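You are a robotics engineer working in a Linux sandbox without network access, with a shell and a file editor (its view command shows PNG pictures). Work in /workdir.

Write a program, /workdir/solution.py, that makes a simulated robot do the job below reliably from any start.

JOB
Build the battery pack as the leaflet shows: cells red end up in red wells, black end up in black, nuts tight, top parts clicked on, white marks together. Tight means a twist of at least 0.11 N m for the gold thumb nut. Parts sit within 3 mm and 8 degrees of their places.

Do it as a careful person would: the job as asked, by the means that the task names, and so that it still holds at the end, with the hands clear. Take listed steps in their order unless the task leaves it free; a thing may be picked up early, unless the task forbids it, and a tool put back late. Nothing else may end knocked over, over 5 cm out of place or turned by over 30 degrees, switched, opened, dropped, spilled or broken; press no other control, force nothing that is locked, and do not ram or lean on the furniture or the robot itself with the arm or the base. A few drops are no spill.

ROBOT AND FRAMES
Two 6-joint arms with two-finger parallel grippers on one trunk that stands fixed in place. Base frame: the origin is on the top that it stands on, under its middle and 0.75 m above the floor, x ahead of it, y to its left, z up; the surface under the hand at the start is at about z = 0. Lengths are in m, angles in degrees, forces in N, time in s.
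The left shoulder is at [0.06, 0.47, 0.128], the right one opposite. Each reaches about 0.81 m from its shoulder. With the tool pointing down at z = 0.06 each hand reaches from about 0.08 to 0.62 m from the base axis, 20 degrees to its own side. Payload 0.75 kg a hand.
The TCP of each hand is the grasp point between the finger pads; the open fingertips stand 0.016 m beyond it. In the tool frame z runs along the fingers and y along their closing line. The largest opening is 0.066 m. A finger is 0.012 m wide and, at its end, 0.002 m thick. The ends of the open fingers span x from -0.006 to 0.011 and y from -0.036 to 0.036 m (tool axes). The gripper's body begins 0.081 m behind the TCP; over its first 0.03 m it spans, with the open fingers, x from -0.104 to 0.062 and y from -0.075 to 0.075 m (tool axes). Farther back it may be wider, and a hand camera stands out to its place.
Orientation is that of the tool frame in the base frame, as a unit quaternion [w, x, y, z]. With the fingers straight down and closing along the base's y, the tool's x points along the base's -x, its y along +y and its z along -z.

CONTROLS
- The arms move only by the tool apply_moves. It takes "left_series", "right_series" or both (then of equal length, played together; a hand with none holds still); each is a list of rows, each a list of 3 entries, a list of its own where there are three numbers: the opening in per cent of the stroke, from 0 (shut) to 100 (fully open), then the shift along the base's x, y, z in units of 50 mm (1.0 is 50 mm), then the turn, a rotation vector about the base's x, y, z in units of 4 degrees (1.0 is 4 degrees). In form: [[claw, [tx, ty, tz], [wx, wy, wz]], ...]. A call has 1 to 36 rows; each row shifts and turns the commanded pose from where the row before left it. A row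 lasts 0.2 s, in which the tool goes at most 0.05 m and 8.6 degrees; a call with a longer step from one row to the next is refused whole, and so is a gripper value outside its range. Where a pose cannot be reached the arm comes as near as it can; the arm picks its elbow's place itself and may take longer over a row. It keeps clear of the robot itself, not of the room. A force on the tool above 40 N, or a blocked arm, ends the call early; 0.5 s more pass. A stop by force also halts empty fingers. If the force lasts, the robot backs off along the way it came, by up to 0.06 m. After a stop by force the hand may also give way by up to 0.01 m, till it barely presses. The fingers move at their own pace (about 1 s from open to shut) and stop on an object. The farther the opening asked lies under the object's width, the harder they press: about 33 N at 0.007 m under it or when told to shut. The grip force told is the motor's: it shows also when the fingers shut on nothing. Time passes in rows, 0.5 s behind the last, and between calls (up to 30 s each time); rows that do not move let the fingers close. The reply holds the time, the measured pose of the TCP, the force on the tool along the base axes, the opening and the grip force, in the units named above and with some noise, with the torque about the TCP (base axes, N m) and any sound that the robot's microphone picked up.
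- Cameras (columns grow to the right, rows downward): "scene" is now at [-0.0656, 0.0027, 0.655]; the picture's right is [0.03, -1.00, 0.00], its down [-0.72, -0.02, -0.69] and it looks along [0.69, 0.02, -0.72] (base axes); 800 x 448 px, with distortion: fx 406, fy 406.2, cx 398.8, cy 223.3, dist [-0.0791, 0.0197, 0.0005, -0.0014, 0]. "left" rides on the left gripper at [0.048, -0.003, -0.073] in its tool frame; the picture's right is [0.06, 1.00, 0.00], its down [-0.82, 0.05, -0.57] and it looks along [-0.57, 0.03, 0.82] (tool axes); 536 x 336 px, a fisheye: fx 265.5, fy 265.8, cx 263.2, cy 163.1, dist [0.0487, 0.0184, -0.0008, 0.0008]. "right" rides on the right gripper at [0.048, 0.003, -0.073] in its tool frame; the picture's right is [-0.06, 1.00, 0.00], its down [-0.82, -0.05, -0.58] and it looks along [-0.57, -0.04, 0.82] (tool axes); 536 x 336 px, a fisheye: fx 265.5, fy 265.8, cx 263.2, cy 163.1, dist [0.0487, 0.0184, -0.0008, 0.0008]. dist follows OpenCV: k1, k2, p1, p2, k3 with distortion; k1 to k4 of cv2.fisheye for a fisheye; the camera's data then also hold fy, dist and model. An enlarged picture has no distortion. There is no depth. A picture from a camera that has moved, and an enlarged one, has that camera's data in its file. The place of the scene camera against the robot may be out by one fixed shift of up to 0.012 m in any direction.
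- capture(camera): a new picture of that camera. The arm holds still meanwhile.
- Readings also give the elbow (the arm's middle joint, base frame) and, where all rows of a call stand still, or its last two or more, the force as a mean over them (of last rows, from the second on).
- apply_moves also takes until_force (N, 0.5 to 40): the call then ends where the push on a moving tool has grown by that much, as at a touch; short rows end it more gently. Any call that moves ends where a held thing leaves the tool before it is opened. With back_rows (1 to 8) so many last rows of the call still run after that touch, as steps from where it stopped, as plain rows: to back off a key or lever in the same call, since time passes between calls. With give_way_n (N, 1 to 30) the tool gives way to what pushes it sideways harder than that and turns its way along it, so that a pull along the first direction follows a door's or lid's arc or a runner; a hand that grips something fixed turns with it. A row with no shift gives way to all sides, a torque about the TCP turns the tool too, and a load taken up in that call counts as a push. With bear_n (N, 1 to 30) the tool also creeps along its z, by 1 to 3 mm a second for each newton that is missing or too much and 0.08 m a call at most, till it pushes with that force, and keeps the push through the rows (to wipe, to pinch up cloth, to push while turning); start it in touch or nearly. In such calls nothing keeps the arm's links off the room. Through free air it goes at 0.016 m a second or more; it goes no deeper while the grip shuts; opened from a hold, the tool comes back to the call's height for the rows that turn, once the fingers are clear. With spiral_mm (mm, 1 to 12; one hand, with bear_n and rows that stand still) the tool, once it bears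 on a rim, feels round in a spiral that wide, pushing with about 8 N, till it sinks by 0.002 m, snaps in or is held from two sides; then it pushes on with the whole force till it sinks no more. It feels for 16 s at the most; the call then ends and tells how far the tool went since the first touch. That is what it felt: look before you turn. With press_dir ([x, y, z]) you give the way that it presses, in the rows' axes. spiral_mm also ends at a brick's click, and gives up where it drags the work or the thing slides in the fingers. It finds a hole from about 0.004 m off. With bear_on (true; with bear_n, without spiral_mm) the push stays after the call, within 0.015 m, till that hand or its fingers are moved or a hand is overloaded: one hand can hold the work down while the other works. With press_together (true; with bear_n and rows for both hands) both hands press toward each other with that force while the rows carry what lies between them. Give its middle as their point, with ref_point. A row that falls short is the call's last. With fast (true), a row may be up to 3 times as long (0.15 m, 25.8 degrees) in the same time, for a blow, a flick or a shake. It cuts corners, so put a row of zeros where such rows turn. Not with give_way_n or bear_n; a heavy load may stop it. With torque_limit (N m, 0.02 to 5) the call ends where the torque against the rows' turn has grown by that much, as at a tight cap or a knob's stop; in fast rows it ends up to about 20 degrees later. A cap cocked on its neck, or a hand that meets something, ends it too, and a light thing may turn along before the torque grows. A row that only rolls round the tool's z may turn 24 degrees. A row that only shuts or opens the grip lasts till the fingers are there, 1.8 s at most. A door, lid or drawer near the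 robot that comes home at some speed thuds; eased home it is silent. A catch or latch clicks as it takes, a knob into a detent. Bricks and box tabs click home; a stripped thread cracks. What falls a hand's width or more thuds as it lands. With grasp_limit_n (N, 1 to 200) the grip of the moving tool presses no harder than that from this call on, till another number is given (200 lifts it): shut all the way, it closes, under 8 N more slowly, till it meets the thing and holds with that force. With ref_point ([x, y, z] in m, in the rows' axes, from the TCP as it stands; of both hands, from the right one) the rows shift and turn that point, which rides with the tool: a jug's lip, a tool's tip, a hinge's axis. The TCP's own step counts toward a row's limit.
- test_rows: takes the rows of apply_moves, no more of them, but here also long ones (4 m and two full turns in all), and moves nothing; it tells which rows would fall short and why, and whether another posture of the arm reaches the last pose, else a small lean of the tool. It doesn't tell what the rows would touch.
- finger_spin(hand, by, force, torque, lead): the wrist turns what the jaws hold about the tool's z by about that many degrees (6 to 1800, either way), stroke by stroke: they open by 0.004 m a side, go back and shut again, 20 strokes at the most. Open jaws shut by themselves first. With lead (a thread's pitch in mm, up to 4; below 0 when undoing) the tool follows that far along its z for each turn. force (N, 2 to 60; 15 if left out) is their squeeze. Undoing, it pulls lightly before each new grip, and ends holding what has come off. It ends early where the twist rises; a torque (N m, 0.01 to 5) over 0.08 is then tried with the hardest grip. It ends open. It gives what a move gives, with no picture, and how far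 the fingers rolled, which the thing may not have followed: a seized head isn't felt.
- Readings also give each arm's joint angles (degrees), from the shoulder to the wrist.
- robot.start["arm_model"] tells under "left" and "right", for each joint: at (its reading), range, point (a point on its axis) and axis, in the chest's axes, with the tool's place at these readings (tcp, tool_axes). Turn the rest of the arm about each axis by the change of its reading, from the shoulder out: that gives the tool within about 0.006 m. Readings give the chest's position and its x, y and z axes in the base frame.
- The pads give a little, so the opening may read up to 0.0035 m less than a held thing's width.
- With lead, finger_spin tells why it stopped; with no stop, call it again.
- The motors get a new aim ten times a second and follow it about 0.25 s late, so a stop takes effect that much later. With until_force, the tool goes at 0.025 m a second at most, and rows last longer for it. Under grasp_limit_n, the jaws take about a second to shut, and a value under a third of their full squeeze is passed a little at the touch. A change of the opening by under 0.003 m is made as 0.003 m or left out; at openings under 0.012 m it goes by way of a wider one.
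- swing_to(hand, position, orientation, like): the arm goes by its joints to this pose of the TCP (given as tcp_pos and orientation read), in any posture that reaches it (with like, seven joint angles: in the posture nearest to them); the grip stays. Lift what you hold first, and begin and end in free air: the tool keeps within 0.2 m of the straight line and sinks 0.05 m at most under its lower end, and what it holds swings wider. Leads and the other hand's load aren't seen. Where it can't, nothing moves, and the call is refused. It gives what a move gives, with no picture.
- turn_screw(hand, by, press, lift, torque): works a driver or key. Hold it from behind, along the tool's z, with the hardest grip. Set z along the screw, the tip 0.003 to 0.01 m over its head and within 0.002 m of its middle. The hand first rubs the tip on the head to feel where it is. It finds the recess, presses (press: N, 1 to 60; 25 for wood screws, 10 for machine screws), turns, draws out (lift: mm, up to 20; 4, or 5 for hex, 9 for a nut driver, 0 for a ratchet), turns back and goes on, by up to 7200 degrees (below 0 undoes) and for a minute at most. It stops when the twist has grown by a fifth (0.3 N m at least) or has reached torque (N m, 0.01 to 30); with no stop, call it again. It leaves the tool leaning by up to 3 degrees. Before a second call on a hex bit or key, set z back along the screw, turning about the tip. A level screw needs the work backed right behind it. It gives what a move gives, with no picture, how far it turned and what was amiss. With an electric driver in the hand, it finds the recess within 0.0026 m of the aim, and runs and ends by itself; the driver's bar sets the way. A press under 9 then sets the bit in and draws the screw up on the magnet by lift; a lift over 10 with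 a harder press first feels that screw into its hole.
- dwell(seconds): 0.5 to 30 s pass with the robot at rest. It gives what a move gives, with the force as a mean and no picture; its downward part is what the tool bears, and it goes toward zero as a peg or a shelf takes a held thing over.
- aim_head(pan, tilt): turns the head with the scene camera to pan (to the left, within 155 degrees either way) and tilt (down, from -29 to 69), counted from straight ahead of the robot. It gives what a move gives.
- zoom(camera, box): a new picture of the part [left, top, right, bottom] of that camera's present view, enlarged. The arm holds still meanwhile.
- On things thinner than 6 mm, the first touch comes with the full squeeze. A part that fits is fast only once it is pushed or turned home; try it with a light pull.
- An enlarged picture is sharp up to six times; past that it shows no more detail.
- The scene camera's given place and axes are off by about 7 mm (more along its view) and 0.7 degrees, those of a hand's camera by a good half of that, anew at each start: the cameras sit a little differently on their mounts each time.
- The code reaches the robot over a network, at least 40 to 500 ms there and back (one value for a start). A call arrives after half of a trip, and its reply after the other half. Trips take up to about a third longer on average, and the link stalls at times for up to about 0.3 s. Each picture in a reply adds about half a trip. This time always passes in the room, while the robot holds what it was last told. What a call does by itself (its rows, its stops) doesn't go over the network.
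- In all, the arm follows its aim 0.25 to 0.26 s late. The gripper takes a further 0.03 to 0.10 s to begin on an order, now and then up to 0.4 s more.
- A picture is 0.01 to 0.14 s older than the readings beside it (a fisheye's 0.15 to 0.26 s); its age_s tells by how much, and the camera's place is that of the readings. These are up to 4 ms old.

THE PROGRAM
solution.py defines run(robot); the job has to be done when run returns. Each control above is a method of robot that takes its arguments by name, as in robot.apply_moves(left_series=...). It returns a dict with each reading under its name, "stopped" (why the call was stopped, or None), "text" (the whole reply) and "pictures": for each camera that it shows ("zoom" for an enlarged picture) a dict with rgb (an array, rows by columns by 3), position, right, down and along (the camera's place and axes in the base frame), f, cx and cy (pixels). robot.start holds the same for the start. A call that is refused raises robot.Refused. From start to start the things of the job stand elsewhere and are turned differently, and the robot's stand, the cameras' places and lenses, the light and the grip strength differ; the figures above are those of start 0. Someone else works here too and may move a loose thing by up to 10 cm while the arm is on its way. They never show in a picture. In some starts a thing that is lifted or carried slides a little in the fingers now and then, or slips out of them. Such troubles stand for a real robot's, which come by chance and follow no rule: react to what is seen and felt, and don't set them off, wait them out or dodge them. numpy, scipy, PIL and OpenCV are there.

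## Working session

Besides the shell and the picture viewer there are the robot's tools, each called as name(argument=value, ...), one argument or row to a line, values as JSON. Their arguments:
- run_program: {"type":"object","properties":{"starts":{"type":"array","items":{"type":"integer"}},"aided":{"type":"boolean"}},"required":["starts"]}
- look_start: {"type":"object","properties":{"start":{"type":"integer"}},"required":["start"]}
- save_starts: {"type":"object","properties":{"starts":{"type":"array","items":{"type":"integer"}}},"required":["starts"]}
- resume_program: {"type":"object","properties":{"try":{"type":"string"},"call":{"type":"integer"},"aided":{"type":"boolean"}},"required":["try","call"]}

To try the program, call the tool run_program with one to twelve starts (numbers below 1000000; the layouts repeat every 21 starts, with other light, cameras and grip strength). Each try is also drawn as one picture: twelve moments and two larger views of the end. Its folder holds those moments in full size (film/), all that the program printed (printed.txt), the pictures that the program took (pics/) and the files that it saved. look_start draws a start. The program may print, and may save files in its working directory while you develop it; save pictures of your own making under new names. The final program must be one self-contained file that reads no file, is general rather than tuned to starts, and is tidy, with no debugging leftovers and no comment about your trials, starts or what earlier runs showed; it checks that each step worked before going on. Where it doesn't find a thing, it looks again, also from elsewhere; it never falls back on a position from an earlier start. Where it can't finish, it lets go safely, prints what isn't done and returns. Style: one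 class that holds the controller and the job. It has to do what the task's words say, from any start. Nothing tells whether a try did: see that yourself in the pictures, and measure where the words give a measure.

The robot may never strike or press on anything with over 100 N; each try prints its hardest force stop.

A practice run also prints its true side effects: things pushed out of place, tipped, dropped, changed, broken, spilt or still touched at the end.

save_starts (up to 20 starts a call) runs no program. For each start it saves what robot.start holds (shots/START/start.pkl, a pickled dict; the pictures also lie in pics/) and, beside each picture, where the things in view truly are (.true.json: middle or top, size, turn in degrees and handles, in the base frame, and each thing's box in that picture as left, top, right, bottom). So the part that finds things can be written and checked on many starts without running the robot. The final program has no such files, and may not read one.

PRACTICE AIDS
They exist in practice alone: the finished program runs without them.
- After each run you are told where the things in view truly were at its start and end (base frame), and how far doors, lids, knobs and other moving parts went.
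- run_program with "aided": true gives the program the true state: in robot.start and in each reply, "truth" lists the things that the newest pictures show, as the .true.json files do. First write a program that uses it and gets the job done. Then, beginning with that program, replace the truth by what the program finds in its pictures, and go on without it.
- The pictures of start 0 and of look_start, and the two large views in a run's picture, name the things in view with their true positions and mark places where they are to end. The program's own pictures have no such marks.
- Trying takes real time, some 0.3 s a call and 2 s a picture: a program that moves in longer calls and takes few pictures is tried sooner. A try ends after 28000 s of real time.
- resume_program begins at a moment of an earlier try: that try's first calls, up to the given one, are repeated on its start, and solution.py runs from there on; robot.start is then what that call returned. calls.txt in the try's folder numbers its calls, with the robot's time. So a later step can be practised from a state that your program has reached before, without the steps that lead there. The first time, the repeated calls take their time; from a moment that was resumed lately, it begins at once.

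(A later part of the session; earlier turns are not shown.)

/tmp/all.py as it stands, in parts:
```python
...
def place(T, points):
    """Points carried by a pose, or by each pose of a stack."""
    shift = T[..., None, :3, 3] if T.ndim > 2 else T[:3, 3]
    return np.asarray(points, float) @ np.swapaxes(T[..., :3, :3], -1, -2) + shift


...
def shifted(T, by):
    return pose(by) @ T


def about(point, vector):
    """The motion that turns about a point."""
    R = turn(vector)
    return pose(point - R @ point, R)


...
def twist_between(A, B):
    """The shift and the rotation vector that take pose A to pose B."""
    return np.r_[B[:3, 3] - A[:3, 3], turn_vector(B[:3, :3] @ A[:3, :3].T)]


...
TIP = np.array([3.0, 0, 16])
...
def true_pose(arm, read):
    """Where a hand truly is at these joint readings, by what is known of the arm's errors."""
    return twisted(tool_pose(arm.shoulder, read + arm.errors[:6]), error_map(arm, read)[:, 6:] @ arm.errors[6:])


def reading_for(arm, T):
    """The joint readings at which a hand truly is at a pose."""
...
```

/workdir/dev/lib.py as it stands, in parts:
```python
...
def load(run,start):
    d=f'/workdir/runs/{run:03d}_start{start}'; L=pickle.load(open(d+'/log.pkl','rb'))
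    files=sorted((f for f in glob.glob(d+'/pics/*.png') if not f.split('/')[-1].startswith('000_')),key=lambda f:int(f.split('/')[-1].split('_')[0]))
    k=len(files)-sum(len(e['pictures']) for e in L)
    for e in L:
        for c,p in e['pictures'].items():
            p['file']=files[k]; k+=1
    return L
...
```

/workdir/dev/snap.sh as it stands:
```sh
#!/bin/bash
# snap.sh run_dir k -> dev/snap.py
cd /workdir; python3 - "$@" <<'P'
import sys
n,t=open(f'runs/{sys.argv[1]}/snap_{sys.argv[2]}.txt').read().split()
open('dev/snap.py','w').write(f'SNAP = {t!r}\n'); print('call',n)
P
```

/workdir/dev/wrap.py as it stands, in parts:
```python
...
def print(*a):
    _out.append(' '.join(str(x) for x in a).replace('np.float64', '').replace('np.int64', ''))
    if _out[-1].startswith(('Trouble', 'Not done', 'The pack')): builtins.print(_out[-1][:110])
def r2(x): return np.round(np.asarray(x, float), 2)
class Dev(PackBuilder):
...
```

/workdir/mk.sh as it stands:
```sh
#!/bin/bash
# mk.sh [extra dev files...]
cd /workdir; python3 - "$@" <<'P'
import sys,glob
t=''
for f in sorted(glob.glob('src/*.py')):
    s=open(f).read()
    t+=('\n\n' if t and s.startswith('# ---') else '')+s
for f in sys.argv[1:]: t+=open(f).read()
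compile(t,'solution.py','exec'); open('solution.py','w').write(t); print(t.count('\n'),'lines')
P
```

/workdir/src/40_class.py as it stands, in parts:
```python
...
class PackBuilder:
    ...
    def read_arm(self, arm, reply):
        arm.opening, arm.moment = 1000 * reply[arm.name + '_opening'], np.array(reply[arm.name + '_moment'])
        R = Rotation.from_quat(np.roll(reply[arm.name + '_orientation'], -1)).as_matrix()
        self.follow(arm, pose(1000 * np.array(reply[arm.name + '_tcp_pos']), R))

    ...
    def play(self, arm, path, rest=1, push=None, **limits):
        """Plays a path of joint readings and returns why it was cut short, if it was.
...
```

```bash
cd /workdir && cat runs/027_start33/dev.txt | grep -v "tiles" | awk '/===== 13/{p=1} p||!/  look /' | sed -E 's/ +/ /g' | cut -c1-150 | grep -vE "^[0-9]+ nut \[ ?0.0?[0-9]* (3|2|1)\.[0-9]* " | head -220
```

```text
575 ===== 11 a thumb nut cpu 1
578 plan 6.3 [('left', 20, 22, [-7, 42, 67, 20, 64, -75]), ('left', 20, 22, [-41, 29, 71, 5, 61, -14])]
598 looked [-0.14 0.29 11.55] [ 0.23 -0.33 0.69] F [-4.1, 3.4, 0.9] open 20.5
599 feel [ 1.06 -0.34 6.64] [0.03 0.01 1.75] F [-5.0, 4.9, -0.6] open 20.8
600 feel [ 1.28 -0.29 6.54] [ 0.2 -0.05 1.42] F [-1.7, 2.8, 1.4] open 20.5
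601 feel [ 1.14 -0.15 5.74] [ 0.29 -0.19 1.33] F [-5.4, 6.0, -1.1] open 20.5
603 looked [-0.47 0.45 5.76] [1.15 1.52 1.28] F [-5.4, 6.0, -1.1] open 20.5
609 miss [0.22 4.5 0.92] holder [0.15 1.16 0.66]
614 touch right 36 [ 54. 33. 87. -37. 36. 63.]
624 stroke left 35 157.5 [-52. 43. 49. 35. 89. -92.]
627 nut [0.01 4.59 0. ] holder [0.09 1.15 0.46] helper [0.65 0.53 3.41] [-2.0, -2.4, 6.0]
632 nut [0.01 4.4 0. ] holder [0.19 1.16 0.59] helper [0.75 0.37 3.33] [5.8, 7.8, 15.7]
644 nut [0. 4.11 0. ] holder [-0.22 0.85 0.52] helper [0.42 0.1 3.33] [1.3, 2.2, 15.7]
742 nut [0. 0.85 0. ] holder [0.06 0.25 0.44] helper [ 0.5 -0.19 3. ] [-0.4, 0.5, 16.1]
751 nut [0. 0.53 0. ] holder [0.4 0.17 0.41] helper [ 0.61 -0.19 3.01] [-0.3, 0.8, 16.6]
760 nut [ 0. -0. 0.] holder [0.26 0.09 0.42] helper [ 0.46 -0.36 3. ] [2.2, 2.4, 16.7]
763 STOPPED stopped in row 8 (left hand): the torque grew by the amount asked; the commanded pose is now the measured one
769 nut [0. 0.06 0. ] holder [0.22 0.43 0.58] helper [-0.42 -0.92 0.11] [-0.3, -0.7, 3.3]
775 twist 0.0 lag [-0. -0.1 -0.1 0.12 -0.11 0.16]
776 twist 0.297 lag [ 0.12 -0.19 -0.2 -0.14 -0.45 1.11]
777 twist 0.318 lag [ 0.22 -0.19 -0.31 -0.35 -0.49 1.64]
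784 miss [0.1 0.02 0.18] holder [-0.02 0.24 0.66]
784 ===== 12 a thumb nut cpu 41
787 plan 6.5 [('right', 25, 22, [20, 32, 85, -13, 40, 28]), ('right', 25, 22, [41, 36, 59, 9, 62, -22])]
809 looked [ 1.11 -0.43 15.21] [-0.65 -0.45 -0.22] F [-2.0, -2.5, 2.7] open 20.5
811 feel [-0.26 -0.43 4.68] [-0.36 0.6 -1.91] F [1.2, 1.3, 4.7] open 20.5
813 looked [ 0.78 -0.11 4.33] [ 0.09 -0.68 -1.96] F [1.2, 1.3, 4.7] open 20.5
819 miss [0.64 4.28 0.67] holder [0.42 0.44 0.88]
824 touch left 36 [-50. 25. 100. 43. 32. -70.]
833 stroke right 40 120.0 [ 32. 46. 46. 39. 79. -79.]
836 nut [0.01 4.06 0.01] holder [1.03 0.3 0.97] helper [ 0.16 -0.12 2.53] [-3.1, 4.0, 4.7]
841 nut [0.01 4.07 0. ] holder [0.9 0.25 0.92] helper [ 0.36 -0.12 1.93] [-2.5, 4.1, 14.9]
853 nut [0.02 4. 0.01] holder [0.75 0.06 0.84] helper [ 0.46 -0.41 1.93] [-1.7, 1.7, 16.3]
977 nut [0. 0.94 0.01] holder [ 2.04 -0.19 1.5 ] helper [ 0.27 -1.42 1.94] [-0.1, -1.3, 14.5]
989 nut [0.01 0.69 0.01] holder [2.61 0.05 1.87] helper [ 0.27 -1.42 1.94] [-0.2, 0.3, 15.0]
998 nut [0.01 0.42 0.01] holder [ 2.22 -0.24 1.66] helper [ 0.27 -1.62 1.94] [-2.0, 1.6, 14.5]
1009 nut [0.01 0.22 0.01] holder [ 1.93 -0.5 1.48] helper [ 0.36 -1.72 1.94] [-0.1, -0.1, 14.6]
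1021 nut [ 0.01 -0.06 0.01] holder [ 2.14 -0.59 1.6 ] helper [ 0.26 -1.92 1.94] [0.3, 0.4, 13.9]
1033 nut [ 0.01 -0.26 0.01] holder [ 1.68 -0.83 1.35] helper [ 0.26 -1.92 1.94] [0.0, -0.2, 15.0]
1039 STOPPED stopped in row 3 (right hand): the torque grew by the amount asked; the commanded pose is now the measured one
1045 nut [ 0.01 -0.27 0. ] holder [ 1.69 -1.17 1.19] helper [-0.4 0.3 -0.09] [-1.3, 3.0, 2.6]
1051 twist 0.0 lag [-0.15 -0.12 -0. 0.26 -0.12 -0.21]
1052 twist 0.271 lag [-0.11 -0.08 -0.17 0.35 -0.45 0.59]
1053 twist 0.241 lag [-0.05 -0.04 -0.22 0.15 -0.43 0.49]
1060 miss [ 0.07 -0.26 0.24] holder [ 2.2 -1.09 1.37]
1060 ===== 13 the balance module cpu 80
1063 plan 8.4 [('right', 45, 25, [45, 28, 102, 68, 26, -92]), ('right', 45, 25, [36, 43, 53, 42, 61, -70])]
1067 look r [ 0.33 -1.1 -0.98 0.16 -0.1 -0.03] module 0.43 [-1.33, -0.53, 0.44, -0.24, -0.15, 0.11] H [ 0.76 241. ] [-0.26 0.01 0.14]
1070 look r [ 0.03 -0.15 -0.16 -0.01 0.01 -0.01] module 0.48 [-0.02, -0.04, 0.04, -0.09, -0.11, -0.02] H [ 0.78 218. ] [-0.01 -0.03 -0.01]
1081 look r [-0.23 0.39 0.26 0.14 -0.06 -0.1 ] module 0.46 [0.62, -0.01, -0.59, 0.25, -0.23, 0.27] H [ 0.58 593. ] [ 0.12 0. -0.14]
1087 look r [ 0.11 -0.42 -0.05 -0.03 0.07 0.15] module 0.38 [0.01, -0.03, -0.05, 0.2, 0.04, -0.08] H [ 0.58 629. ] [-0.27 -0.02 0.13]
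1087 looked [0.14 0.88 9.82] [0.33 0.26 0.02] F [-7.1, -3.4, 0.0] open 23.9
1091 feel [0.6 0.26 5.06] [0.56 0.09 0.25] F [-9.6, -6.8, 0.0] open 23.9
1092 feel [0.69 0.06 4.87] [0.56 0.15 0.11] F [-5.2, -3.2, 3.8] open 23.9
1093 feel [0.69 0.06 4.87] [0.56 0.15 0.11] F [5.2, 2.5, 6.0] open 23.9
1094 feel [0.38 0.1 4.8 ] [1.13 0.67 0.07] F [8.0, 4.0, 6.0] open 23.9
1095 feel [0.39 0.14 4.81] [1.21 0.6 0.05] F [5.8, 3.5, 6.1] open 23.9
1096 feel [0.28 0.12 4.68] [1.4 0.77 0.13] F [12.4, 7.6, 7.4] open 23.9
1097 feel [ 0.54 -1.04 3.58] [ 1.05 0.8 -0.04] F [0.7, -0.6, 1.1] open 23.9
1098 feel [-0. -1.12 1.97] [ 0.9 0.86 -0.01] F [-8.3, -5.7, 0.7] open 23.9
1100 look r [-0.02 0.13 -0.03 -0.01 0.06 0.12] module 0.34 [-0.11, 0.04, 0.05, -0.11, -0.11, 0.02] H [ 0.58 621. ] [-0.02 0.07 0.05]
1100 looked [0.12 0.23 2.01] [1.01 1.09 0.21] F [-8.3, -5.7, 0.7] open 23.9
1101 down [ 0.31 -0.92 1.29] [0.14 0.12 0.12] F [11.2, 4.5, 2.2] open 23.9
1102 bear [-0.15 -1.08 2.18 0.22 0.05 0.11] [9.92, 6.41, 9.32]
1103 bear [-0.34 -1.39 1.87 0.14 0.12 0.14] [9.74, 7.24, 18.58]
1104 SOUND ['heard: snap']
1104 bear [-0.94 -1.71 1.37 0.06 -0.08 0.42] [14.92, 13.09, 27.3]
1105 pushed [-0.53 -1.54 0.31] [-0.11 -0.01 0.17] F [2.8, 1.3, -0.7] open 23.9
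1109 look r [ 0.04 -0.24 -0.3 0.1 0.04 -0.04] module 0.35 [-0.11, -0.32, 0.4, -0.01, 0.12, -0.05] H [ 0.51 565. ] [-0.13 -0.3 -0.02]
1109 miss [0.13 0.51 0.11] holder [ 1.4 -1.36 1.58]
1109 ===== 14 the fuse cpu 87
1112 plan 11.8 [('left', 28, 28, [-23, 26, 100, 35, 53, 83]), ('left', 60, 28, [-62, 33, 79, 68, 57, -99])]
1116 look l [-0.63 -0.09 -0.88 0.13 -0.12 0.06] fuse 0.66 [-1.15, 0.24, 0.52, 0.3, 0.54, 0.16] H [0. 0.] [0. 0. 0.]
1119 look l [ 0.01 0.03 -0.01 0.05 -0.02 0.02] fuse 0.65 [-0.07, 0.01, -0.14, -0.42, 0.2, 0.12] H [0. 0.] [0. 0. 0.]
1132 look l [-0.31 -0.1 0.13 0.05 0.15 0.02] fuse 0.62 [0.31, -0.03, 0.2, 3.13, -0.52, 1.85] H [ 0.53 174. ] [ 0.1 -0.04 0.02]
1136 look l [ 0.21 0.3 0.02 0.09 -0.06 -0.03] fuse 0.61 [-0.49, 0.16, -0.21, -1.14, -0.09, 0.33] H [ 0.47 252. ] [-0.24 0.03 0.01]
1136 looked [ 1.25 0.68 17.03] [1.08 0.09 0.71] F [-6.3, 13.1, -0.3] open 28.5
1140 feel [0.34 0.04 8.93] [ 0.98 -0.17 1.92] F [-5.4, 12.5, 2.5] open 28.5
1141 feel [0.46 0.01 8.79] [ 1.15 -0.41 1.87] F [-3.8, 9.1, 2.8] open 28.5
1142 feel [ 0.24 -0.03 8.21] [ 1.72 -0.38 1.8 ] F [-6.2, 13.1, 1.7] open 28.5
1143 feel [ 0.24 -0.03 7.91] [ 1.72 -0.38 1.8 ] F [0.7, -1.3, 5.3] open 28.5
1145 look l [0.07 0.26 0.03 0. 0.04 0.03] fuse 0.51 [0.02, 0.08, -0.1, -0.5, 0.51, 0.26] H [ 0.44 196. ] [-0.03 -0.08 -0.03]
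1145 looked [0.13 0.33 7.59] [2.07 0.37 2.24] F [0.7, -1.3, 5.3] open 28.5
1146 down [0.15 0.26 6.25] [-0.1 -0.65 0.31] F [3.3, -10.3, 4.8] open 28.5
1147 bear [ 0.15 0.57 6.49 -0.32 -0.28 -0.47] [1.23, -5.58, 13.67]
1148 bear [ 0.15 0.67 6.29 -0.42 -0.23 -0.53] [-2.51, 4.64, 21.01]
1149 bear [ 0.05 0.46 5.99 -0.25 -0.38 -0.57] [-1.08, -1.33, 33.26]
1150 pushed [-0.17 0.39 5.4 ] [-0.49 -0.14 -0.43] F [3.6, -4.0, 0.7] open 28.5
1152 look l [-0.07 0.23 -0.17 0.07 -0. 0.02] fuse 0.56 [0.27, 0.09, 0.18, -1.08, -0.1, 0.38] H [ 0.52 253. ] [-0.01 0.13 0.17]
1152 looked [-0.06 0.77 4.83] [ 0.52 -0.08 0.25] F [3.6, -4.0, 0.7] open 28.5
1156 look l [ 0.09 -0.33 -0.1 -0.05 -0.02 0.05] fuse 0.43 [0.21, -0.18, -0.52, -0.58, -0.18, -0.87] H [ 0.46 235. ] [ 0.19 0.16 -0.05]
1156 miss [0.36 4.12 0.66] holder [ 1.43 -1.1 1.66]
1159 touch left 30 [-45. 29. 67. 0. 54. -1.]
1162 look l [-0.43 -0.62 0.26 0.03 -0.35 0.02] fuse 0.44 [0.56, -0.03, 0.53, -0.25, 0.33, 0.3] H [ 0.64 566. ] [ 0.09 -0.04 -0. ]
1167 look l [-0.2 -0.12 0.38 -0.01 -0.07 0.04] fuse 0.37 [-0.1, -0.1, 0.14, -0.21, 0.02, 0.29] H [ 0.61 632. ] [-0.2 -0.04 -0.01]
1172 bear [-4.23 0.9 1.48 0.47 0.23 -0.29] [8.72, -9.44, 8.9]
1173 bear [-7.93 2.8 -0.32 0.84 0.95 -0.53] [1.67, -2.87, 14.99]
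1174 bear [-9.42 3. -0.41 1.18 1.2 -0.46] [8.94, -10.63, 28.4]
1179 look l [-0.32 0.33 -0.03 0.05 0.01 -0.03] fuse 0.29 [-2.31, 1.37, -2.61, -3.07, -2.58, 1.23] H [ 0.6 556. ] [ 0.2 0.38 -0.02]
1179 miss [3.47 2.52 4.65] holder [ 1.57 -0.83 1.71]
1181 miss [3.44 2.39 4.71] holder [ 1.57 -0.83 1.71]
Trouble: no way was found to bring a part to its place.
Trouble: no way was found to bring a part to its place.
Trouble: no way was found to bring a part to its place.
Trouble: no way was found to bring a part to its place.
Trouble: no way was found to bring a part to its place.
Trouble: no way was found to bring a part to its place.
Trouble: no way was found to bring a part to its place.
Trouble: no way was found to bring a part to its place.
Trouble: no way was found to bring a part to its place.
Trouble: no way was found to bring a part to its place.
Not done: the fuse, the dust cap.
calls 1481 cpu 161
```

```bash
cd /workdir && export OMP_NUM_THREADS=1 && sed -n '1146,1152p' runs/027_start33/calls.txt; wc -l runs/027_start33/calls.txt; head -3 runs/027_start33/calls.txt; dev/snap.sh 027_start33 14; python3 - <<'P'
import pickle,numpy as np
L=pickle.load(open('/workdir/runs/027_start33/log.pkl','rb'))
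for n in range(1145,1152): print(n,L[n-576]['control'],L[n-576]['who'][-3:],L[n-576].get('t'))
pre=L[1151-576]['pre']['left']
open('/workdir/dev/exp.py','w').write(f'''
PRE = {{k: np.array(v) for k, v in {({k:v.tolist() for k,v in pre.items()})!r}.items()}}
def run(robot):
    b = Dev(robot); arm = b.arms[0]; arm.shunned = []; arm.claw = 0
    b.read_arm(arm, robot.start); arm.aim, arm.way, arm.command = PRE['aim'], PRE['way'], PRE['command']
    T0 = arm.T; T = true_pose(arm, arm.aim); point = place(arm.T, TIP) - 19 * Z
    def show(tag):
        e = b.log[-1]; builtins.print(tag, r2(twist_between(T0, arm.T)), e.get('left_mean force', e['left_wrist_force']), b.clicks, e['stopped'])
    experiment(b, arm, T, point, show)
''')
P
cat > dev/expC.py <<'P'
def experiment(b, arm, T, point, show):
    c = b.clicks; reached = 0
    for f in (8, 16, 24):
        ring = [reading_for(arm, shifted(about(point, 1.0 * np.sin(2 * a) * Z) @ T, 1.3 * np.array([np.cos(a), np.sin(a), 0]))) for a in np.radians(np.arange(0, 360, 45))]
        for k in range(0, 8, 2):
            b.play(arm, ring[k:k + 2], 1, Record(point=point, forces=[f, f])); show(f'C {f} {k}')
            if b.clicks > c: return
P
./mk.sh dev/wrap.py dev/snap.py dev/exp.py dev/expC.py
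```

```text
1146 2165.3 s apply_moves
1147 2167.6 s apply_moves
1148 2169.8 s apply_moves
1149 2172.1 s apply_moves
1150 2174.1 s apply_moves
1151 2174.4 s zoom
1152 2175.0 s zoom
1481 runs/027_start33/calls.txt
1 5.7 s apply_moves
2 11.7 s apply_moves
3 13.2 s aim_head
call 1109
1145 zoom ['look', 'both_views', 'hand_view'] None
1146 apply_moves ['glide', 'drive', 'play'] 2165.3
1147 apply_moves ['insert', 'bear', 'play'] 2167.6
1148 apply_moves ['insert', 'bear', 'play'] 2169.8
1149 apply_moves ['insert', 'bear', 'play'] 2172.1
1150 apply_moves ['bear', 'drive', 'play'] 2174.1
1151 zoom ['look', 'both_views', 'head_view'] None
2134 lines
```

```bash
cd /workdir && ls && wc -l src/*.py && cat dev/exp.py && cat dev/expC.py && cat mk.sh
```

```text
dev
mk.sh
mont.py
pics
runs
shots
snap_0.txt
snap_1.txt
snap_10.txt
snap_11.txt
snap_12.txt
snap_2.txt
snap_3.txt
snap_4.txt
snap_5.txt
snap_6.txt
snap_7.txt
snap_8.txt
snap_9.txt
snap_a.txt
snap_b.txt
solution.py
src
start0
tr.py
v
   302 src/10_geometry.py
   171 src/20_arm.py
   130 src/25_parts.py
   284 src/30_vision.py
    93 src/35_search.py
   432 src/40_class.py
   445 src/45_handling.py
   148 src/50_job.py
  2005 total

PRE = {k: np.array(v) for k, v in {'aim': [-62.37580312673888, 35.87419864957223, 74.73577516506387, 65.95601719444541, 62.23053531025493, -97.64374843566382], 'way': [1.0, -1.0, 1.0, 1.0, -1.0, -1.0], 'command': [[-0.480825836463968, -0.10517785341376051, 0.8704849993767837, 467.9288317295306], [-0.06393795543851853, 0.9943422385839426, 0.0848260008618594, 42.414727837815036], [-0.874481819618377, -0.0148704982817548, -0.4848302955032665, 150.45539615753148], [0.0, 0.0, 0.0, 1.0]], 'read': [-62.28738618303997, 34.87072404703658, 75.28197635936137, 65.94589604289756, 61.744632195678584, -97.44262727127293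]}.items()}
def run(robot):
    b = Dev(robot); arm = b.arms[0]; arm.shunned = []; arm.claw = 0
    b.read_arm(arm, robot.start); arm.aim, arm.way, arm.command = PRE['aim'], PRE['way'], PRE['command']
    T0 = arm.T; T = true_pose(arm, arm.aim); point = place(arm.T, TIP) - 19 * Z
    def show(tag):
        e = b.log[-1]; builtins.print(tag, r2(twist_between(T0, arm.T)), e.get('left_mean force', e['left_wrist_force']), b.clicks, e['stopped'])
    experiment(b, arm, T, point, show)
def experiment(b, arm, T, point, show):
    c = b.clicks; reached = 0
    for f in (8, 16, 24):
        ring = [reading_for(arm, shifted(about(point, 1.0 * np.sin(2 * a) * Z) @ T, 1.3 * np.array([np.cos(a), np.sin(a), 0]))) for a in np.radians(np.arange(0, 360, 45))]
        for k in range(0, 8, 2):
            b.play(arm, ring[k:k + 2], 1, Record(point=point, forces=[f, f])); show(f'C {f} {k}')
            if b.clicks > c: return
#!/bin/bash
# mk.sh [extra dev files...]
cd /workdir; python3 - "$@" <<'P'
import sys,glob
t=''
for f in sorted(glob.glob('src/*.py')):
    s=open(f).read()
    t+=('\n\n' if t and s.startswith('# ---') else '')+s
for f in sys.argv[1:]: t+=open(f).read()
compile(t,'solution.py','exec'); open('solution.py','w').write(t); print(t.count('\n'),'lines')
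P
```

resume_program(
  try="027_start33",
  call=1150,
)

```text
start 33: the program ran to its end; ended at 2177 s after 2 calls; force stops 0; side effects: bp fuse is still touched; picture: runs/028_start33/film.png
truly, at the start (base frame, m): pack cell middle [0.575, -0.102, 0.038], turned 179.0 degrees; pack cell middle [0.575, -0.195, 0.038], turned 90.0 degrees; pack cell middle [0.554, -0.292, 0.038], turned -170.0 degrees; pack cell middle [0.397, 0.048, 0.038], turned -123.0 degrees; pack cell middle [0.515, -0.195, 0.038], turned 90.0 degrees; pack cell middle [0.513, -0.339, 0.038], turned 76.0 degrees; cell spacer frame middle [0.415, -0.22, 0.022], turned 90.0 degrees; cell link middle [0.383, 0.096, 0.016], turned -101.0 degrees; cell link middle [0.61, 0.16, 0.016], turned -1.0 degrees; cell link middle [0.565, 0.31, 0.016], turned 90.0 degrees; pack cover middle [0.421, 0.406, 0.02], turned 86.0 degrees; gold thumb nut middle [0.622, 0.462, 0.007], turned 74.0 degrees; balance module middle [0.383, -0.026, 0.011], turned 79.0 degrees; green plug-in fuse middle [0.519, 0.391, 0.01], turned -37.0 degrees; yellow dust cap middle [0.507, 0.336, 0.013], turned -2.0 degrees; battery pack leaflet middle [0.213, 0.095, 0.133], turned 85.0 degrees
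truly, at the end (base frame, m): pack cell middle [0.476, -0.01, 0.05], turned 94.0 degrees; pack cell middle [0.508, 0.029, 0.05], turned -76.0 degrees; pack cell middle [0.475, 0.028, 0.05], turned -13.0 degrees; cell spacer frame middle [0.491, 0.029, 0.066], turned -88.0 degrees; cell link middle [0.493, -0.009, 0.087], turned -88.0 degrees; cell link middle [0.49, 0.067, 0.087], turned -89.0 degrees; cell link middle [0.492, 0.029, 0.087], turned 92.0 degrees; pack cover middle [0.492, 0.029, 0.106], turned 92.0 degrees; gold thumb nut middle [0.494, -0.049, 0.111], turned 19.0 degrees; gold thumb nut middle [0.489, 0.107, 0.111], turned -27.0 degrees; balance module middle [0.493, 0.002, 0.11], turned 92.0 degrees; green plug-in fuse middle [0.479, 0.045, 0.12], turned 92.0 degrees; yellow dust cap middle [0.506, 0.335, 0.013], turned -1.0 degrees; cell holder middle [0.491, 0.029, 0.058], turned 92.0 degrees; battery kit tray middle [0.489, 0.029, 0.01], turned 90.0 degrees; battery pack leaflet middle [0.213, 0.095, 0.133], turned 85.0 degrees
C 8 0 [ 0.29 -0.2  -0.28  0.46 -0.3   1.06] [-9.2, 14.7, 15.1] 1 None
C 8 2 [ 0.11  0.38 -4.01 -0.11  0.06 -0.74] [5.5, -11.6, 9.3] 2 None
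```

```bash
cd /workdir && cat src/10_geometry.py src/20_arm.py
```

```text
"""Builds the six-cell battery pack with two arms, guided by models of the parts fitted to the pictures.

Lengths are in mm and angles in degrees; a pose is a 4 x 4 matrix.
"""
import itertools
from types import SimpleNamespace as Record

import cv2
import numpy as np
from scipy.linalg import block_diag
from scipy.spatial import ConvexHull
from scipy.spatial.transform import Rotation

norm, inverse = np.linalg.norm, np.linalg.inv
X, Y, Z = np.eye(3)


# ---------------------------------------------------------------- geometry

def unit(v):
    return v / (norm(v, axis=-1, keepdims=True) + 1e-12)


def turn(vector):
    """The rotation matrix of a rotation vector in degrees."""
    return cv2.Rodrigues(np.radians(np.asarray(vector, float)))[0]


def turn_vector(R):
    return Rotation.from_matrix(R).as_rotvec(degrees=True)


def pose(p=(0, 0, 0), R=None):
    T = np.eye(4)
    T[:3, 3] = p
    if R is not None:
        T[:3, :3] = R
    return T


def place(T, points):
    """Points carried by a pose, or by each pose of a stack."""
    shift = T[..., None, :3, 3] if T.ndim > 2 else T[:3, 3]
    return np.asarray(points, float) @ np.swapaxes(T[..., :3, :3], -1, -2) + shift


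def hinge(axis, degrees, at=(0, 0, 0)):
    """The poses at a point that are turned by one or many angles about axis 0, 1 or 2."""
    a = np.radians(degrees)
    T = np.tile(pose(at), np.shape(a) + (1, 1))
    i, j = (axis + 1) % 3, (axis + 2) % 3
    T[..., i, i] = T[..., j, j] = np.cos(a)
    T[..., j, i], T[..., i, j] = np.sin(a), -np.sin(a)
    return T


def shifted(T, by):
    return pose(by) @ T


def about(point, vector):
    """The motion that turns about a point."""
    R = turn(vector)
    return pose(point - R @ point, R)


def angle(a, b):
    return np.degrees(np.arccos(np.clip(unit(a) @ unit(b), -1, 1)))


def wrap(degrees, period=360):
    return (degrees + period / 2) % period - period / 2


def heading(v):
    return np.degrees(np.arctan2(v[1], v[0]))


def turn_onto(a, b):
    """The rotation vector that takes direction a to direction b."""
    return unit(np.cross(a, b)) * angle(a, b)


def twist_between(A, B):
    """The shift and the rotation vector that take pose A to pose B."""
    return np.r_[B[:3, 3] - A[:3, 3], turn_vector(B[:3, :3] @ A[:3, :3].T)]


def twisted(T, twist):
    return pose(T[:3, 3] + twist[:3], turn(twist[3:]) @ T[:3, :3])


def between(A, B, share):
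    return twisted(A, share * twist_between(A, B))


def apart(A, B):
    """The distance and the angle between two poses."""
    return norm(twist_between(A, B).reshape(2, 3), axis=1)


def tool(azimuth, lean):
    """A tool orientation whose fingers close level and lean from straight down toward an azimuth."""
    return turn(azimuth * Z) @ turn(-lean * Y) @ np.diag([-1.0, 1, -1])


def around(centre, half):
    """The corners of a box about a point."""
    return np.array(centre) + np.array(list(itertools.product((-1, 1), repeat=3))) * half


def ramp(value, low, high):
    return np.clip((value - low) / (high - low), 0, 1)


# ---------------------------------------------------------------- solids

RED, ORANGE, GOLD, YELLOW, GREEN, TEAL, BLUE, WHITE, BLACK, GREY, STEEL, MAT, ANY = range(13)
BRIGHTNESS = np.array([1, 1, 1, 1, 1, 1, 1, 2.2, 0.25, 1, 1, 1, 1])


def box(colour, x, y, z, half_x, half_y):
    """A box about x, y that spans the pair of heights z."""
    return 'box', (x - half_x, y - half_y, z[0], x + half_x, y + half_y, z[1], colour)


def tube(colour, x, y, z, radius, bore=0):
    """An upright cylinder or tube about x, y that spans the pair of heights z."""
    return 'tube', (x, y, z[0], z[1], radius, bore, colour)


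def hull(colour, corners):
    return 'hull', (np.array(corners, float), colour)


def frame(colour, x, y, z, half_x, half_y, wall):
    """The four walls of a rectangular socket."""
    return ([box(colour, x + s * (half_x - wall / 2), y, z, wall / 2, half_y) for s in (-1, 1)]
            + [box(colour, x, y + s * (half_y - wall / 2), z, half_x, wall / 2) for s in (-1, 1)])


def solid(*pieces):
    """A shape made of boxes, tubes and convex hulls, with points and tangents along its edges."""
    shape = Record(boxes=np.array([p for k, p in pieces if k == 'box'], float).reshape(-1, 7),
                   tubes=np.array([p for k, p in pieces if k == 'tube'], float).reshape(-1, 7), hulls=[])
    lines, points, tangents = [], [], []
    for b in shape.boxes:
        corners = np.array(list(itertools.product(*zip(b[:3], b[3:6]))))
        lines += [corners[[i, i | bit]] for i in range(8) for bit in (1, 2, 4) if not i & bit]
    for corners, colour in (p for k, p in pieces if k == 'hull'):
        faces = ConvexHull(corners)
        shape.hulls.append((np.unique(faces.equations.round(6), axis=0), colour))
        lines += [corners[list(pair)] for pair in
                  sorted({pair for face in faces.simplices for pair in itertools.combinations(sorted(face), 2)})]
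    for a, b in lines:
        n = int(np.clip(norm(b - a) / 2.37, 2, 40))
        points.append(a + np.outer((np.arange(n) + 0.7) / (n + 0.4), b - a))
        tangents.append(np.tile(unit(b - a), (n, 1)))
    a = np.linspace(0, 2 * np.pi, 32, endpoint=False)
    for x, y, low, high, radius, bore, _ in shape.tubes:
        for r, z in itertools.product((radius, bore) if bore else (radius,), (low, high)):
            points.append(np.c_[x + r * np.cos(a), y + r * np.sin(a), z + 0 * a])
            tangents.append(np.c_[-np.sin(a), np.cos(a), 0 * a])
    shape.points, shape.tangents = np.vstack(points), np.vstack(tangents)
    shape.low, shape.high = shape.points.min(0), shape.points.max(0)
    shape.middle, shape.radius = (shape.low + shape.high) / 2, norm(shape.high - shape.low) / 2
    return shape


def thinned(points, spacing):
    return points[np.unique(points // spacing, axis=0, return_index=True)[1]]


def skin(shape, spacing):
    """Points spread over the surface of a shape made of boxes."""
    points = []
    for b in shape.boxes:
        lines = [np.linspace(low, high, int((high - low) / spacing) + 2) for low, high in zip(b[:3], b[3:6])]
        grid = np.stack(np.meshgrid(*lines), -1).reshape(-1, 3)
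        points.append(grid[((grid == b[:3]) | (grid == b[3:6])).any(1)])
    return np.vstack(points)


def body(shape, T, **more):
    return Record(shape=shape, T=T, **more)


def middle(thing):
    return place(thing.T, thing.shape.middle)


def surround(thing, T):
    """The corners of a box that holds a body at a pose, with a margin."""
    return place(T, around(thing.shape.middle, (thing.shape.high - thing.shape.low) / 2 + 8))


def gaps(points, bodies, within=40):
    """How far each point lies from the nearest of the bodies, up to a limit."""
    flat = points.reshape(-1, 3)
    nearest = np.full(len(flat), float(within))
    low, high = flat.min(0), flat.max(0)
    for thing in bodies:
        if norm(middle(thing) - np.clip(middle(thing), low, high)) < thing.shape.radius + within:
            local = place(inverse(thing.T), flat)
            near = np.flatnonzero(((local > thing.shape.low - within) & (local < thing.shape.high + within)).all(1))
            nearest[near] = np.minimum(nearest[near], distance_to(thing.shape, local[near]))
    return nearest.reshape(points.shape[:-1])


def outline(shape, eye):
    """The shape's edge points and tangents, with the flanks of its cylinders as seen from the eye."""
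    points, tangents = [shape.points], [shape.tangents]
    share = np.linspace(0.08, 0.92, 12)
    for x, y, low, high, radius, _, _ in shape.tubes:
        distance = np.hypot(eye[0] - x, eye[1] - y)
        if distance > radius and high - low > 2:
            for side in (-1, 1):
                a = np.arctan2(eye[1] - y, eye[0] - x) + side * np.arccos(radius / distance)
                foot = [x + 1.002 * radius * np.cos(a), y + 1.002 * radius * np.sin(a), low]
                points.append(foot + np.outer(share * (high - low), Z))
                tangents.append(np.tile(Z, (len(share), 1)))
    return np.vstack(points), np.vstack(tangents)


def distance_to(shape, points):
    """How far points in the shape's frame lie outside it."""
    nearest = np.full(len(points), np.inf)
    for b in shape.boxes:
        beyond = np.maximum(b[:3] - points, points - b[3:6])
        nearest = np.minimum(nearest, norm(np.maximum(beyond, 0), axis=1) + np.minimum(beyond.max(1), 0))
    for x, y, low, high, radius, bore, _ in shape.tubes:
        out = np.hypot(points[:, 0] - x, points[:, 1] - y)
        side = np.maximum(out - radius, bore - out) if bore else out - radius
        end = np.maximum(low - points[:, 2], points[:, 2] - high)
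        outside = np.hypot(np.maximum(side, 0), np.maximum(end, 0))
        nearest = np.minimum(nearest, outside + np.minimum(np.maximum(side, end), 0))
    for planes, _ in shape.hulls:
        nearest = np.minimum(nearest, (points @ planes[:, :3].T + planes[:, 3]).max(1))
    return nearest


def cast_shape(shape, eye, rays):
    """Depth, colour and normal where rays from the eye first meet the shape, all in its own frame."""
    rays = np.where(np.abs(rays) < 1e-9, 1e-9, rays)
    depth, colour, normal = np.full(len(rays), np.inf), np.full(len(rays), ANY), np.zeros(rays.shape)
    rows = np.arange(len(rays))

    def take(t, colours, normals_of):
        k = t.argmin(1)
        hit = t[rows, k] < depth
        depth[hit], colour[hit] = t[rows, k][hit], colours[k[hit]]
        normal[hit] = normals_of(rows[hit], k[hit])

    if len(shape.boxes):
        a, b = ((shape.boxes[:, i:i + 3] - eye) / rays[:, None] for i in (0, 3))
        enter, leave = np.minimum(a, b), np.maximum(a, b).min(2)
        first = enter.max(2)
        take(np.where((first < leave) & (first > 0), first, np.inf), shape.boxes[:, 6],
             lambda i, k: -np.sign(rays[i]) * np.eye(3)[enter[i, k].argmax(1)])
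    if len(shape.tubes):
        t = shape.tubes
        off = eye[:2] - t[:, :2]
        flat = (rays[:, :2] ** 2).sum(1)[:, None]
        nearest = -(rays[:, :2] @ off.T) / flat
        miss = (off ** 2).sum(1) - nearest ** 2 * flat
        outer, inner = (np.sqrt(np.maximum(t[:, i] ** 2 - miss, 0) / flat) for i in (4, 5))
        a, b = ((t[:, i] - eye[2]) / rays[:, 2:] for i in (2, 3))
        cap = np.minimum(a, b)
        first, leave = np.maximum(cap, nearest - outer), np.minimum(np.maximum(a, b), nearest + outer)
        in_bore = np.abs(first - nearest) < inner
        first = np.where(in_bore, nearest + inner, first)

        def tube_normals(i, k):
            wall = unit(off[k] + first[i, k, None] * rays[i, :2]) * np.where(in_bore[i, k], -1, 1)[:, None]
            return np.where((first[i, k] == cap[i, k])[:, None], -np.sign(rays[i]) * Z, np.c_[wall, 0 * i])

        take(np.where((first < leave) & (first > 0), first, np.inf), t[:, 6], tube_normals)
    for planes, paint in shape.hulls:
        slope = rays @ planes[:, :3].T
        cross = -(planes[:, :3] @ eye + planes[:, 3]) / np.where(slope == 0, 1e-12, slope)
        enter = np.where(slope < 0, cross, -np.inf)
        first, leave = enter.max(1), np.where(slope < 0, np.inf, cross).min(1)
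        take(np.where((first < leave) & (first > 0), first, np.inf)[:, None], np.array([paint]),
             lambda i, k: planes[enter[i].argmax(1), :3])
    return depth, colour, normal


def cast(bodies, eye, rays):
    """Depth, colour, normal and index of the body that each unit ray from the eye meets first."""
    depth, colour = np.full(len(rays), np.inf), np.full(len(rays), ANY)
    normal, which = np.zeros(rays.shape), np.full(len(rays), -1)
    for index, thing in enumerate(bodies):
        to_middle = middle(thing) - eye
        near = np.flatnonzero(to_middle @ to_middle - (rays @ to_middle) ** 2 < thing.shape.radius ** 2)
        if len(near):
            d, c, n = cast_shape(thing.shape, place(inverse(thing.T), eye), rays[near] @ thing.T[:3, :3])
            front = d < depth[near]
            i = near[front]
            depth[i], colour[i], normal[i], which[i] = d[front], c[front], n[front] @ thing.T[:3, :3].T, index
    return depth, colour, normal, which


# ---------------------------------------------------------------- the arms

UPPER_ARM, FOREARM, HAND = np.array([59.55, 0, 300]), 300, 200
JOINT_LOW = np.array([-170, -100, 17, -150, 8, -168])
JOINT_HIGH = np.array([170, 66, 165, 150, 120, 168])
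JOINT_AXES = (2, 1, 1, 2, 1, 2)
FRICTION = np.array([0.12, 0.55, 0.25, 0.08, 0.1, 0.1])
STIFFNESS = np.radians([43, 265, 227, 78, 37, 10.4]) * 1000
LINK_WEIGHTS = np.array([[0, 0, 0], [1, 0.3, 0.4], [0, 0.7, 0], [0, 0, 0.4], [0, 0, 0.2], [0, 0, 0]])
PASSING_ERROR = np.repeat([0.8, 0.2], 3)
ERROR_SPREAD = np.r_[0.8, 0.8, 0.8, 2.5, 2.5, 2.5,    # joint offsets
                     10, 10, 2,                       # place of the shoulder
                     [0.4] * 6,                       # sag that the motors do not sense
                     1, 1,                            # lengths of the upper arm and the forearm
                     [0.7] * 3, [0.4] * 3,            # place of the fingers on the wrist
                     PASSING_ERROR]                   # what holds only near the present pose
FULL_OPENING = 66
TIP = np.array([3.0, 0, 16])
BLOCKED = 1000.0


def joint_frames(shoulder, q):
    """The frames of the six joints and of the tool, for one or many sets of joint angles."""
    frames = [hinge(2, q[..., 0], shoulder)]
    for k, (axis, at) in enumerate([(1, 0 * Z), (1, UPPER_ARM), (2, FOREARM * Z), (1, 0 * Z), (2, 0 * Z)], 1):
        frames.append(frames[-1] @ hinge(axis, q[..., k], at))
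    return frames + [frames[-1] @ pose(HAND * Z)]


def tool_pose(shoulder, q):
    return joint_frames(shoulder, q)[-1]


def joint_angles(shoulder, T):
    """The joint angles for one or many tool poses; a pose too far off gives an elbow angle out of range."""
    wrist = T[..., :3, 3] - HAND * T[..., :3, 2] - shoulder
    upper, kink = norm(UPPER_ARM), np.arctan2(UPPER_ARM[0], UPPER_ARM[2])
    bend = np.arccos(np.clip(((wrist ** 2).sum(-1) - upper ** 2 - FOREARM ** 2) / (2 * upper * FOREARM), -1, 1))
    waist = np.arctan2(wrist[..., 1], wrist[..., 0])
    lift = (np.arctan2(norm(wrist[..., :2], axis=-1), wrist[..., 2]) - kink
            - np.arctan2(FOREARM * np.sin(bend), upper + FOREARM * np.cos(bend)))
    forearm = hinge(2, np.degrees(waist)) @ hinge(1, np.degrees(lift + bend + kink))
    M = np.swapaxes(forearm, -1, -2) @ T
    return np.degrees(np.stack([waist, lift, bend + kink, np.arctan2(M[..., 1, 2], M[..., 0, 2]),
                                np.arccos(np.clip(M[..., 2, 2], -1, 1)), np.arctan2(M[..., 2, 1], -M[..., 2, 0])], -1))


def joint_room(q):
    return np.minimum(q - JOINT_LOW, JOINT_HIGH - q).min(-1)


def jacobian(shoulder, q, point=None):
    """The shift of a point (the TCP if none is given) and the turn of the tool for one degree of each joint."""
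    *frames, T = joint_frames(shoulder, q)
    axes = np.array([F[:3, axis] for F, axis in zip(frames, JOINT_AXES)])
    levers = (T[:3, 3] if point is None else point) - np.array([F[:3, 3] for F in frames])
    return np.vstack([np.radians(np.cross(axes, levers)).T, axes.T])


def sag(q):
    """How far each joint hangs behind its command under the weight of the arm."""
    frames = joint_frames(0 * Z, q)
    axes = np.array([F[:3, axis] for F, axis in zip(frames, JOINT_AXES)])
    links = np.array([frames[1][:3, :3] @ unit(UPPER_ARM), frames[2][:3, 2], frames[6][:3, 2]])
    return (LINK_WEIGHTS * (axes @ np.cross(links, Z).T)).sum(1)


def error_map(arm, read):
    """How the true pose of a hand moves with each of the arm's unknown errors (see ERROR_SPREAD)."""
    q = read + arm.errors[:6]
    frames, J = joint_frames(arm.shoulder, q), jacobian(arm.shoulder, q)
    stretch = np.vstack([np.c_[frames[1][:3, 2], frames[2][:3, 2]], np.zeros((3, 2))])
    R = frames[-1][:3, :3]
    return np.hstack([J, np.eye(6)[:, :3], J * sag(q), stretch, block_diag(R, R), np.eye(6)])


def true_pose(arm, read):
    """Where a hand truly is at these joint readings, by what is known of the arm's errors."""
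    return twisted(tool_pose(arm.shoulder, read + arm.errors[:6]), error_map(arm, read)[:, 6:] @ arm.errors[6:])


def reading_for(arm, T):
    """The joint readings at which a hand truly is at a pose."""
    wanted = joint_angles(arm.base, T)
    read = wanted - arm.errors[:6]
    for _ in range(2):
        read = read + wrap(wanted - joint_angles(arm.base, true_pose(arm, read)))
    return read


def finger(side, sections):
    return hull(BLACK, [(x, side * y, z) for z, xs, ys in sections for x in xs for y in ys])


FINGER_SECTIONS = [(16, (-2, 8), (0, 1.6)), (-30, (-19.2, 16.9), (4.8, 22.3)), (-80, (-28, 28), (8, 32))]
FINGERTIPS = [solid(finger(side, FINGER_SECTIONS[:2])) for side in (1, -1)]
FINGER_ROOTS = [solid(finger(side, FINGER_SECTIONS[1:])) for side in (1, -1)]
PALM = solid(box(BLACK, 4, 0, (-110, -81), 30, 75), box(BLACK, 50, 0, (-95, -66), 14, 14),
             box(BLACK, -5, 0, (-150, -110), 32, 27), box(BLACK, -72, 0, (-156, -100), 34, 24))
PALM_CORNERS = PALM.points[ConvexHull(PALM.points).vertices]
LINKS = [(1, solid(box(BLACK, 0, 0, (60, 300), 20, 20), box(BLACK, 30, 0, (275, 325), 52, 46))),
         (2, solid(hull(BLACK, np.vstack([around([0, 0, 13], [13, 54, 26]), around([0, 0, 76], [13, 22, 1])])),
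                   box(BLACK, 0, 0, (76, 200), 13, 22))),
         (3, solid(box(BLACK, 0, 0, (-100, 15), 24, 32), box(BLACK, 0, 0, (-100, -55), 24, 42))),
         (4, solid(box(BLACK, 0, 0, (-15, 60), 24, 38)))]

for piece, least, ample in ([(tip, 0.4, 3) for tip in FINGERTIPS] + [(root, 1.5, 10) for root in FINGER_ROOTS]
                            + [(PALM, 4, 20)] + [(link, 6, 35) for _, link in LINKS]):
    piece.least, piece.ample, piece.probes = least, ample, thinned(piece.points, ample / 2 + 1)


def arm_bodies(base, T, opening):
    """The two fingertips, the roots of the fingers, the palm and the links of an arm whose hand is at T."""
    frames = joint_frames(base, joint_angles(base, T))
    jaws = [T @ pose(side * opening / 2 * Y) for side in (1, -1, 1, -1)]
    return ([body(shape, jaw) for shape, jaw in zip(FINGERTIPS + FINGER_ROOTS, jaws)] + [body(PALM, T)]
            + [body(shape, frames[k]) for k, shape in LINKS])


def crowding(movers, obstacles, berth=0):
    """A cost that grows as moving bodies come near the obstacles, and is BLOCKED where they come too near.

    Each body wants the room that is ample for it, or the berth if that is wider.
    """
    cost = 0
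    for mover in movers:
        shape, room = mover.shape, max(mover.shape.ample, berth)
        distances = norm(obstacles.middles - middle(mover), axis=1) - obstacles.radii
        near = [thing for thing, distance in zip(obstacles.bodies, distances) if distance < shape.radius + room]
        gap = min(gaps(place(mover.T, shape.probes), near, room).min(), gaps(obstacles.points, [mover], room).min())
        if gap < shape.least:
            return BLOCKED
        cost += 4 * ((room - gap) / (room - shape.least)) ** 2
    return cost


def obstacle_set(bodies):
    return Record(bodies=bodies, middles=np.array([middle(thing) for thing in bodies]),
                  radii=np.array([thing.shape.radius for thing in bodies]),
                  points=thinned(np.vstack([place(thing.T, thing.shape.points) for thing in bodies]), 4))


def posture_cost(arm, T, bend=34):
    """How ill each of many hand poses suits an arm; BLOCKED where it is below the bench or leaves no bend in the elbow."""
    q = joint_angles(arm.base, T) - arm.errors[:6]
    room = np.minimum(joint_room(q), 0.8 * (q[..., 2] - bend))
    lowest = place(T, PALM_CORNERS)[..., 2].min(-1)
    cost = (3 * ramp(room, 25, 3) ** 2 + 0.4 * (1 + T[..., 2, 2]) / 0.3 + 0.3 * (q[..., 5] / 150) ** 2
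            + 0.3 * (q[..., 3] / 90) ** 2 + 4 * ramp(lowest, 30, 9) ** 2)
    return np.where((room > 3) & (lowest > 9) & (np.abs(q[..., 0]) < 100), cost, BLOCKED)


def cheapest_chain(steps):
    """The cost and the stops of the cheapest way to take one leg of each step.

    A leg is a pair of sites with the same grasps, and it starts at the pose at which the leg before it ended.
    """
    value, trail, stops = np.zeros(1), [], []
    for legs in steps:
        taken = [value[:, None] + first.least for first, _ in legs]
        given = [before.min(0) + last.least + 6 for before, (_, last) in zip(taken, legs)]
        value = np.min([after.min(1) for after in given], axis=0)
        trail.append((legs, taken, given))
    spot = value.argmin()
    for legs, taken, given in reversed(trail):
        k = np.argmin([after[spot].min() for after in given])
        hold = given[k][spot].argmin()
        origin = taken[k][:, hold].argmin()
        stops[:0] = [(site, (at, site.cost[at, :, hold].argmin(), hold)) for site, at in zip(legs[k], (origin, spot))]
        spot = origin
    return value.min(), stops
```

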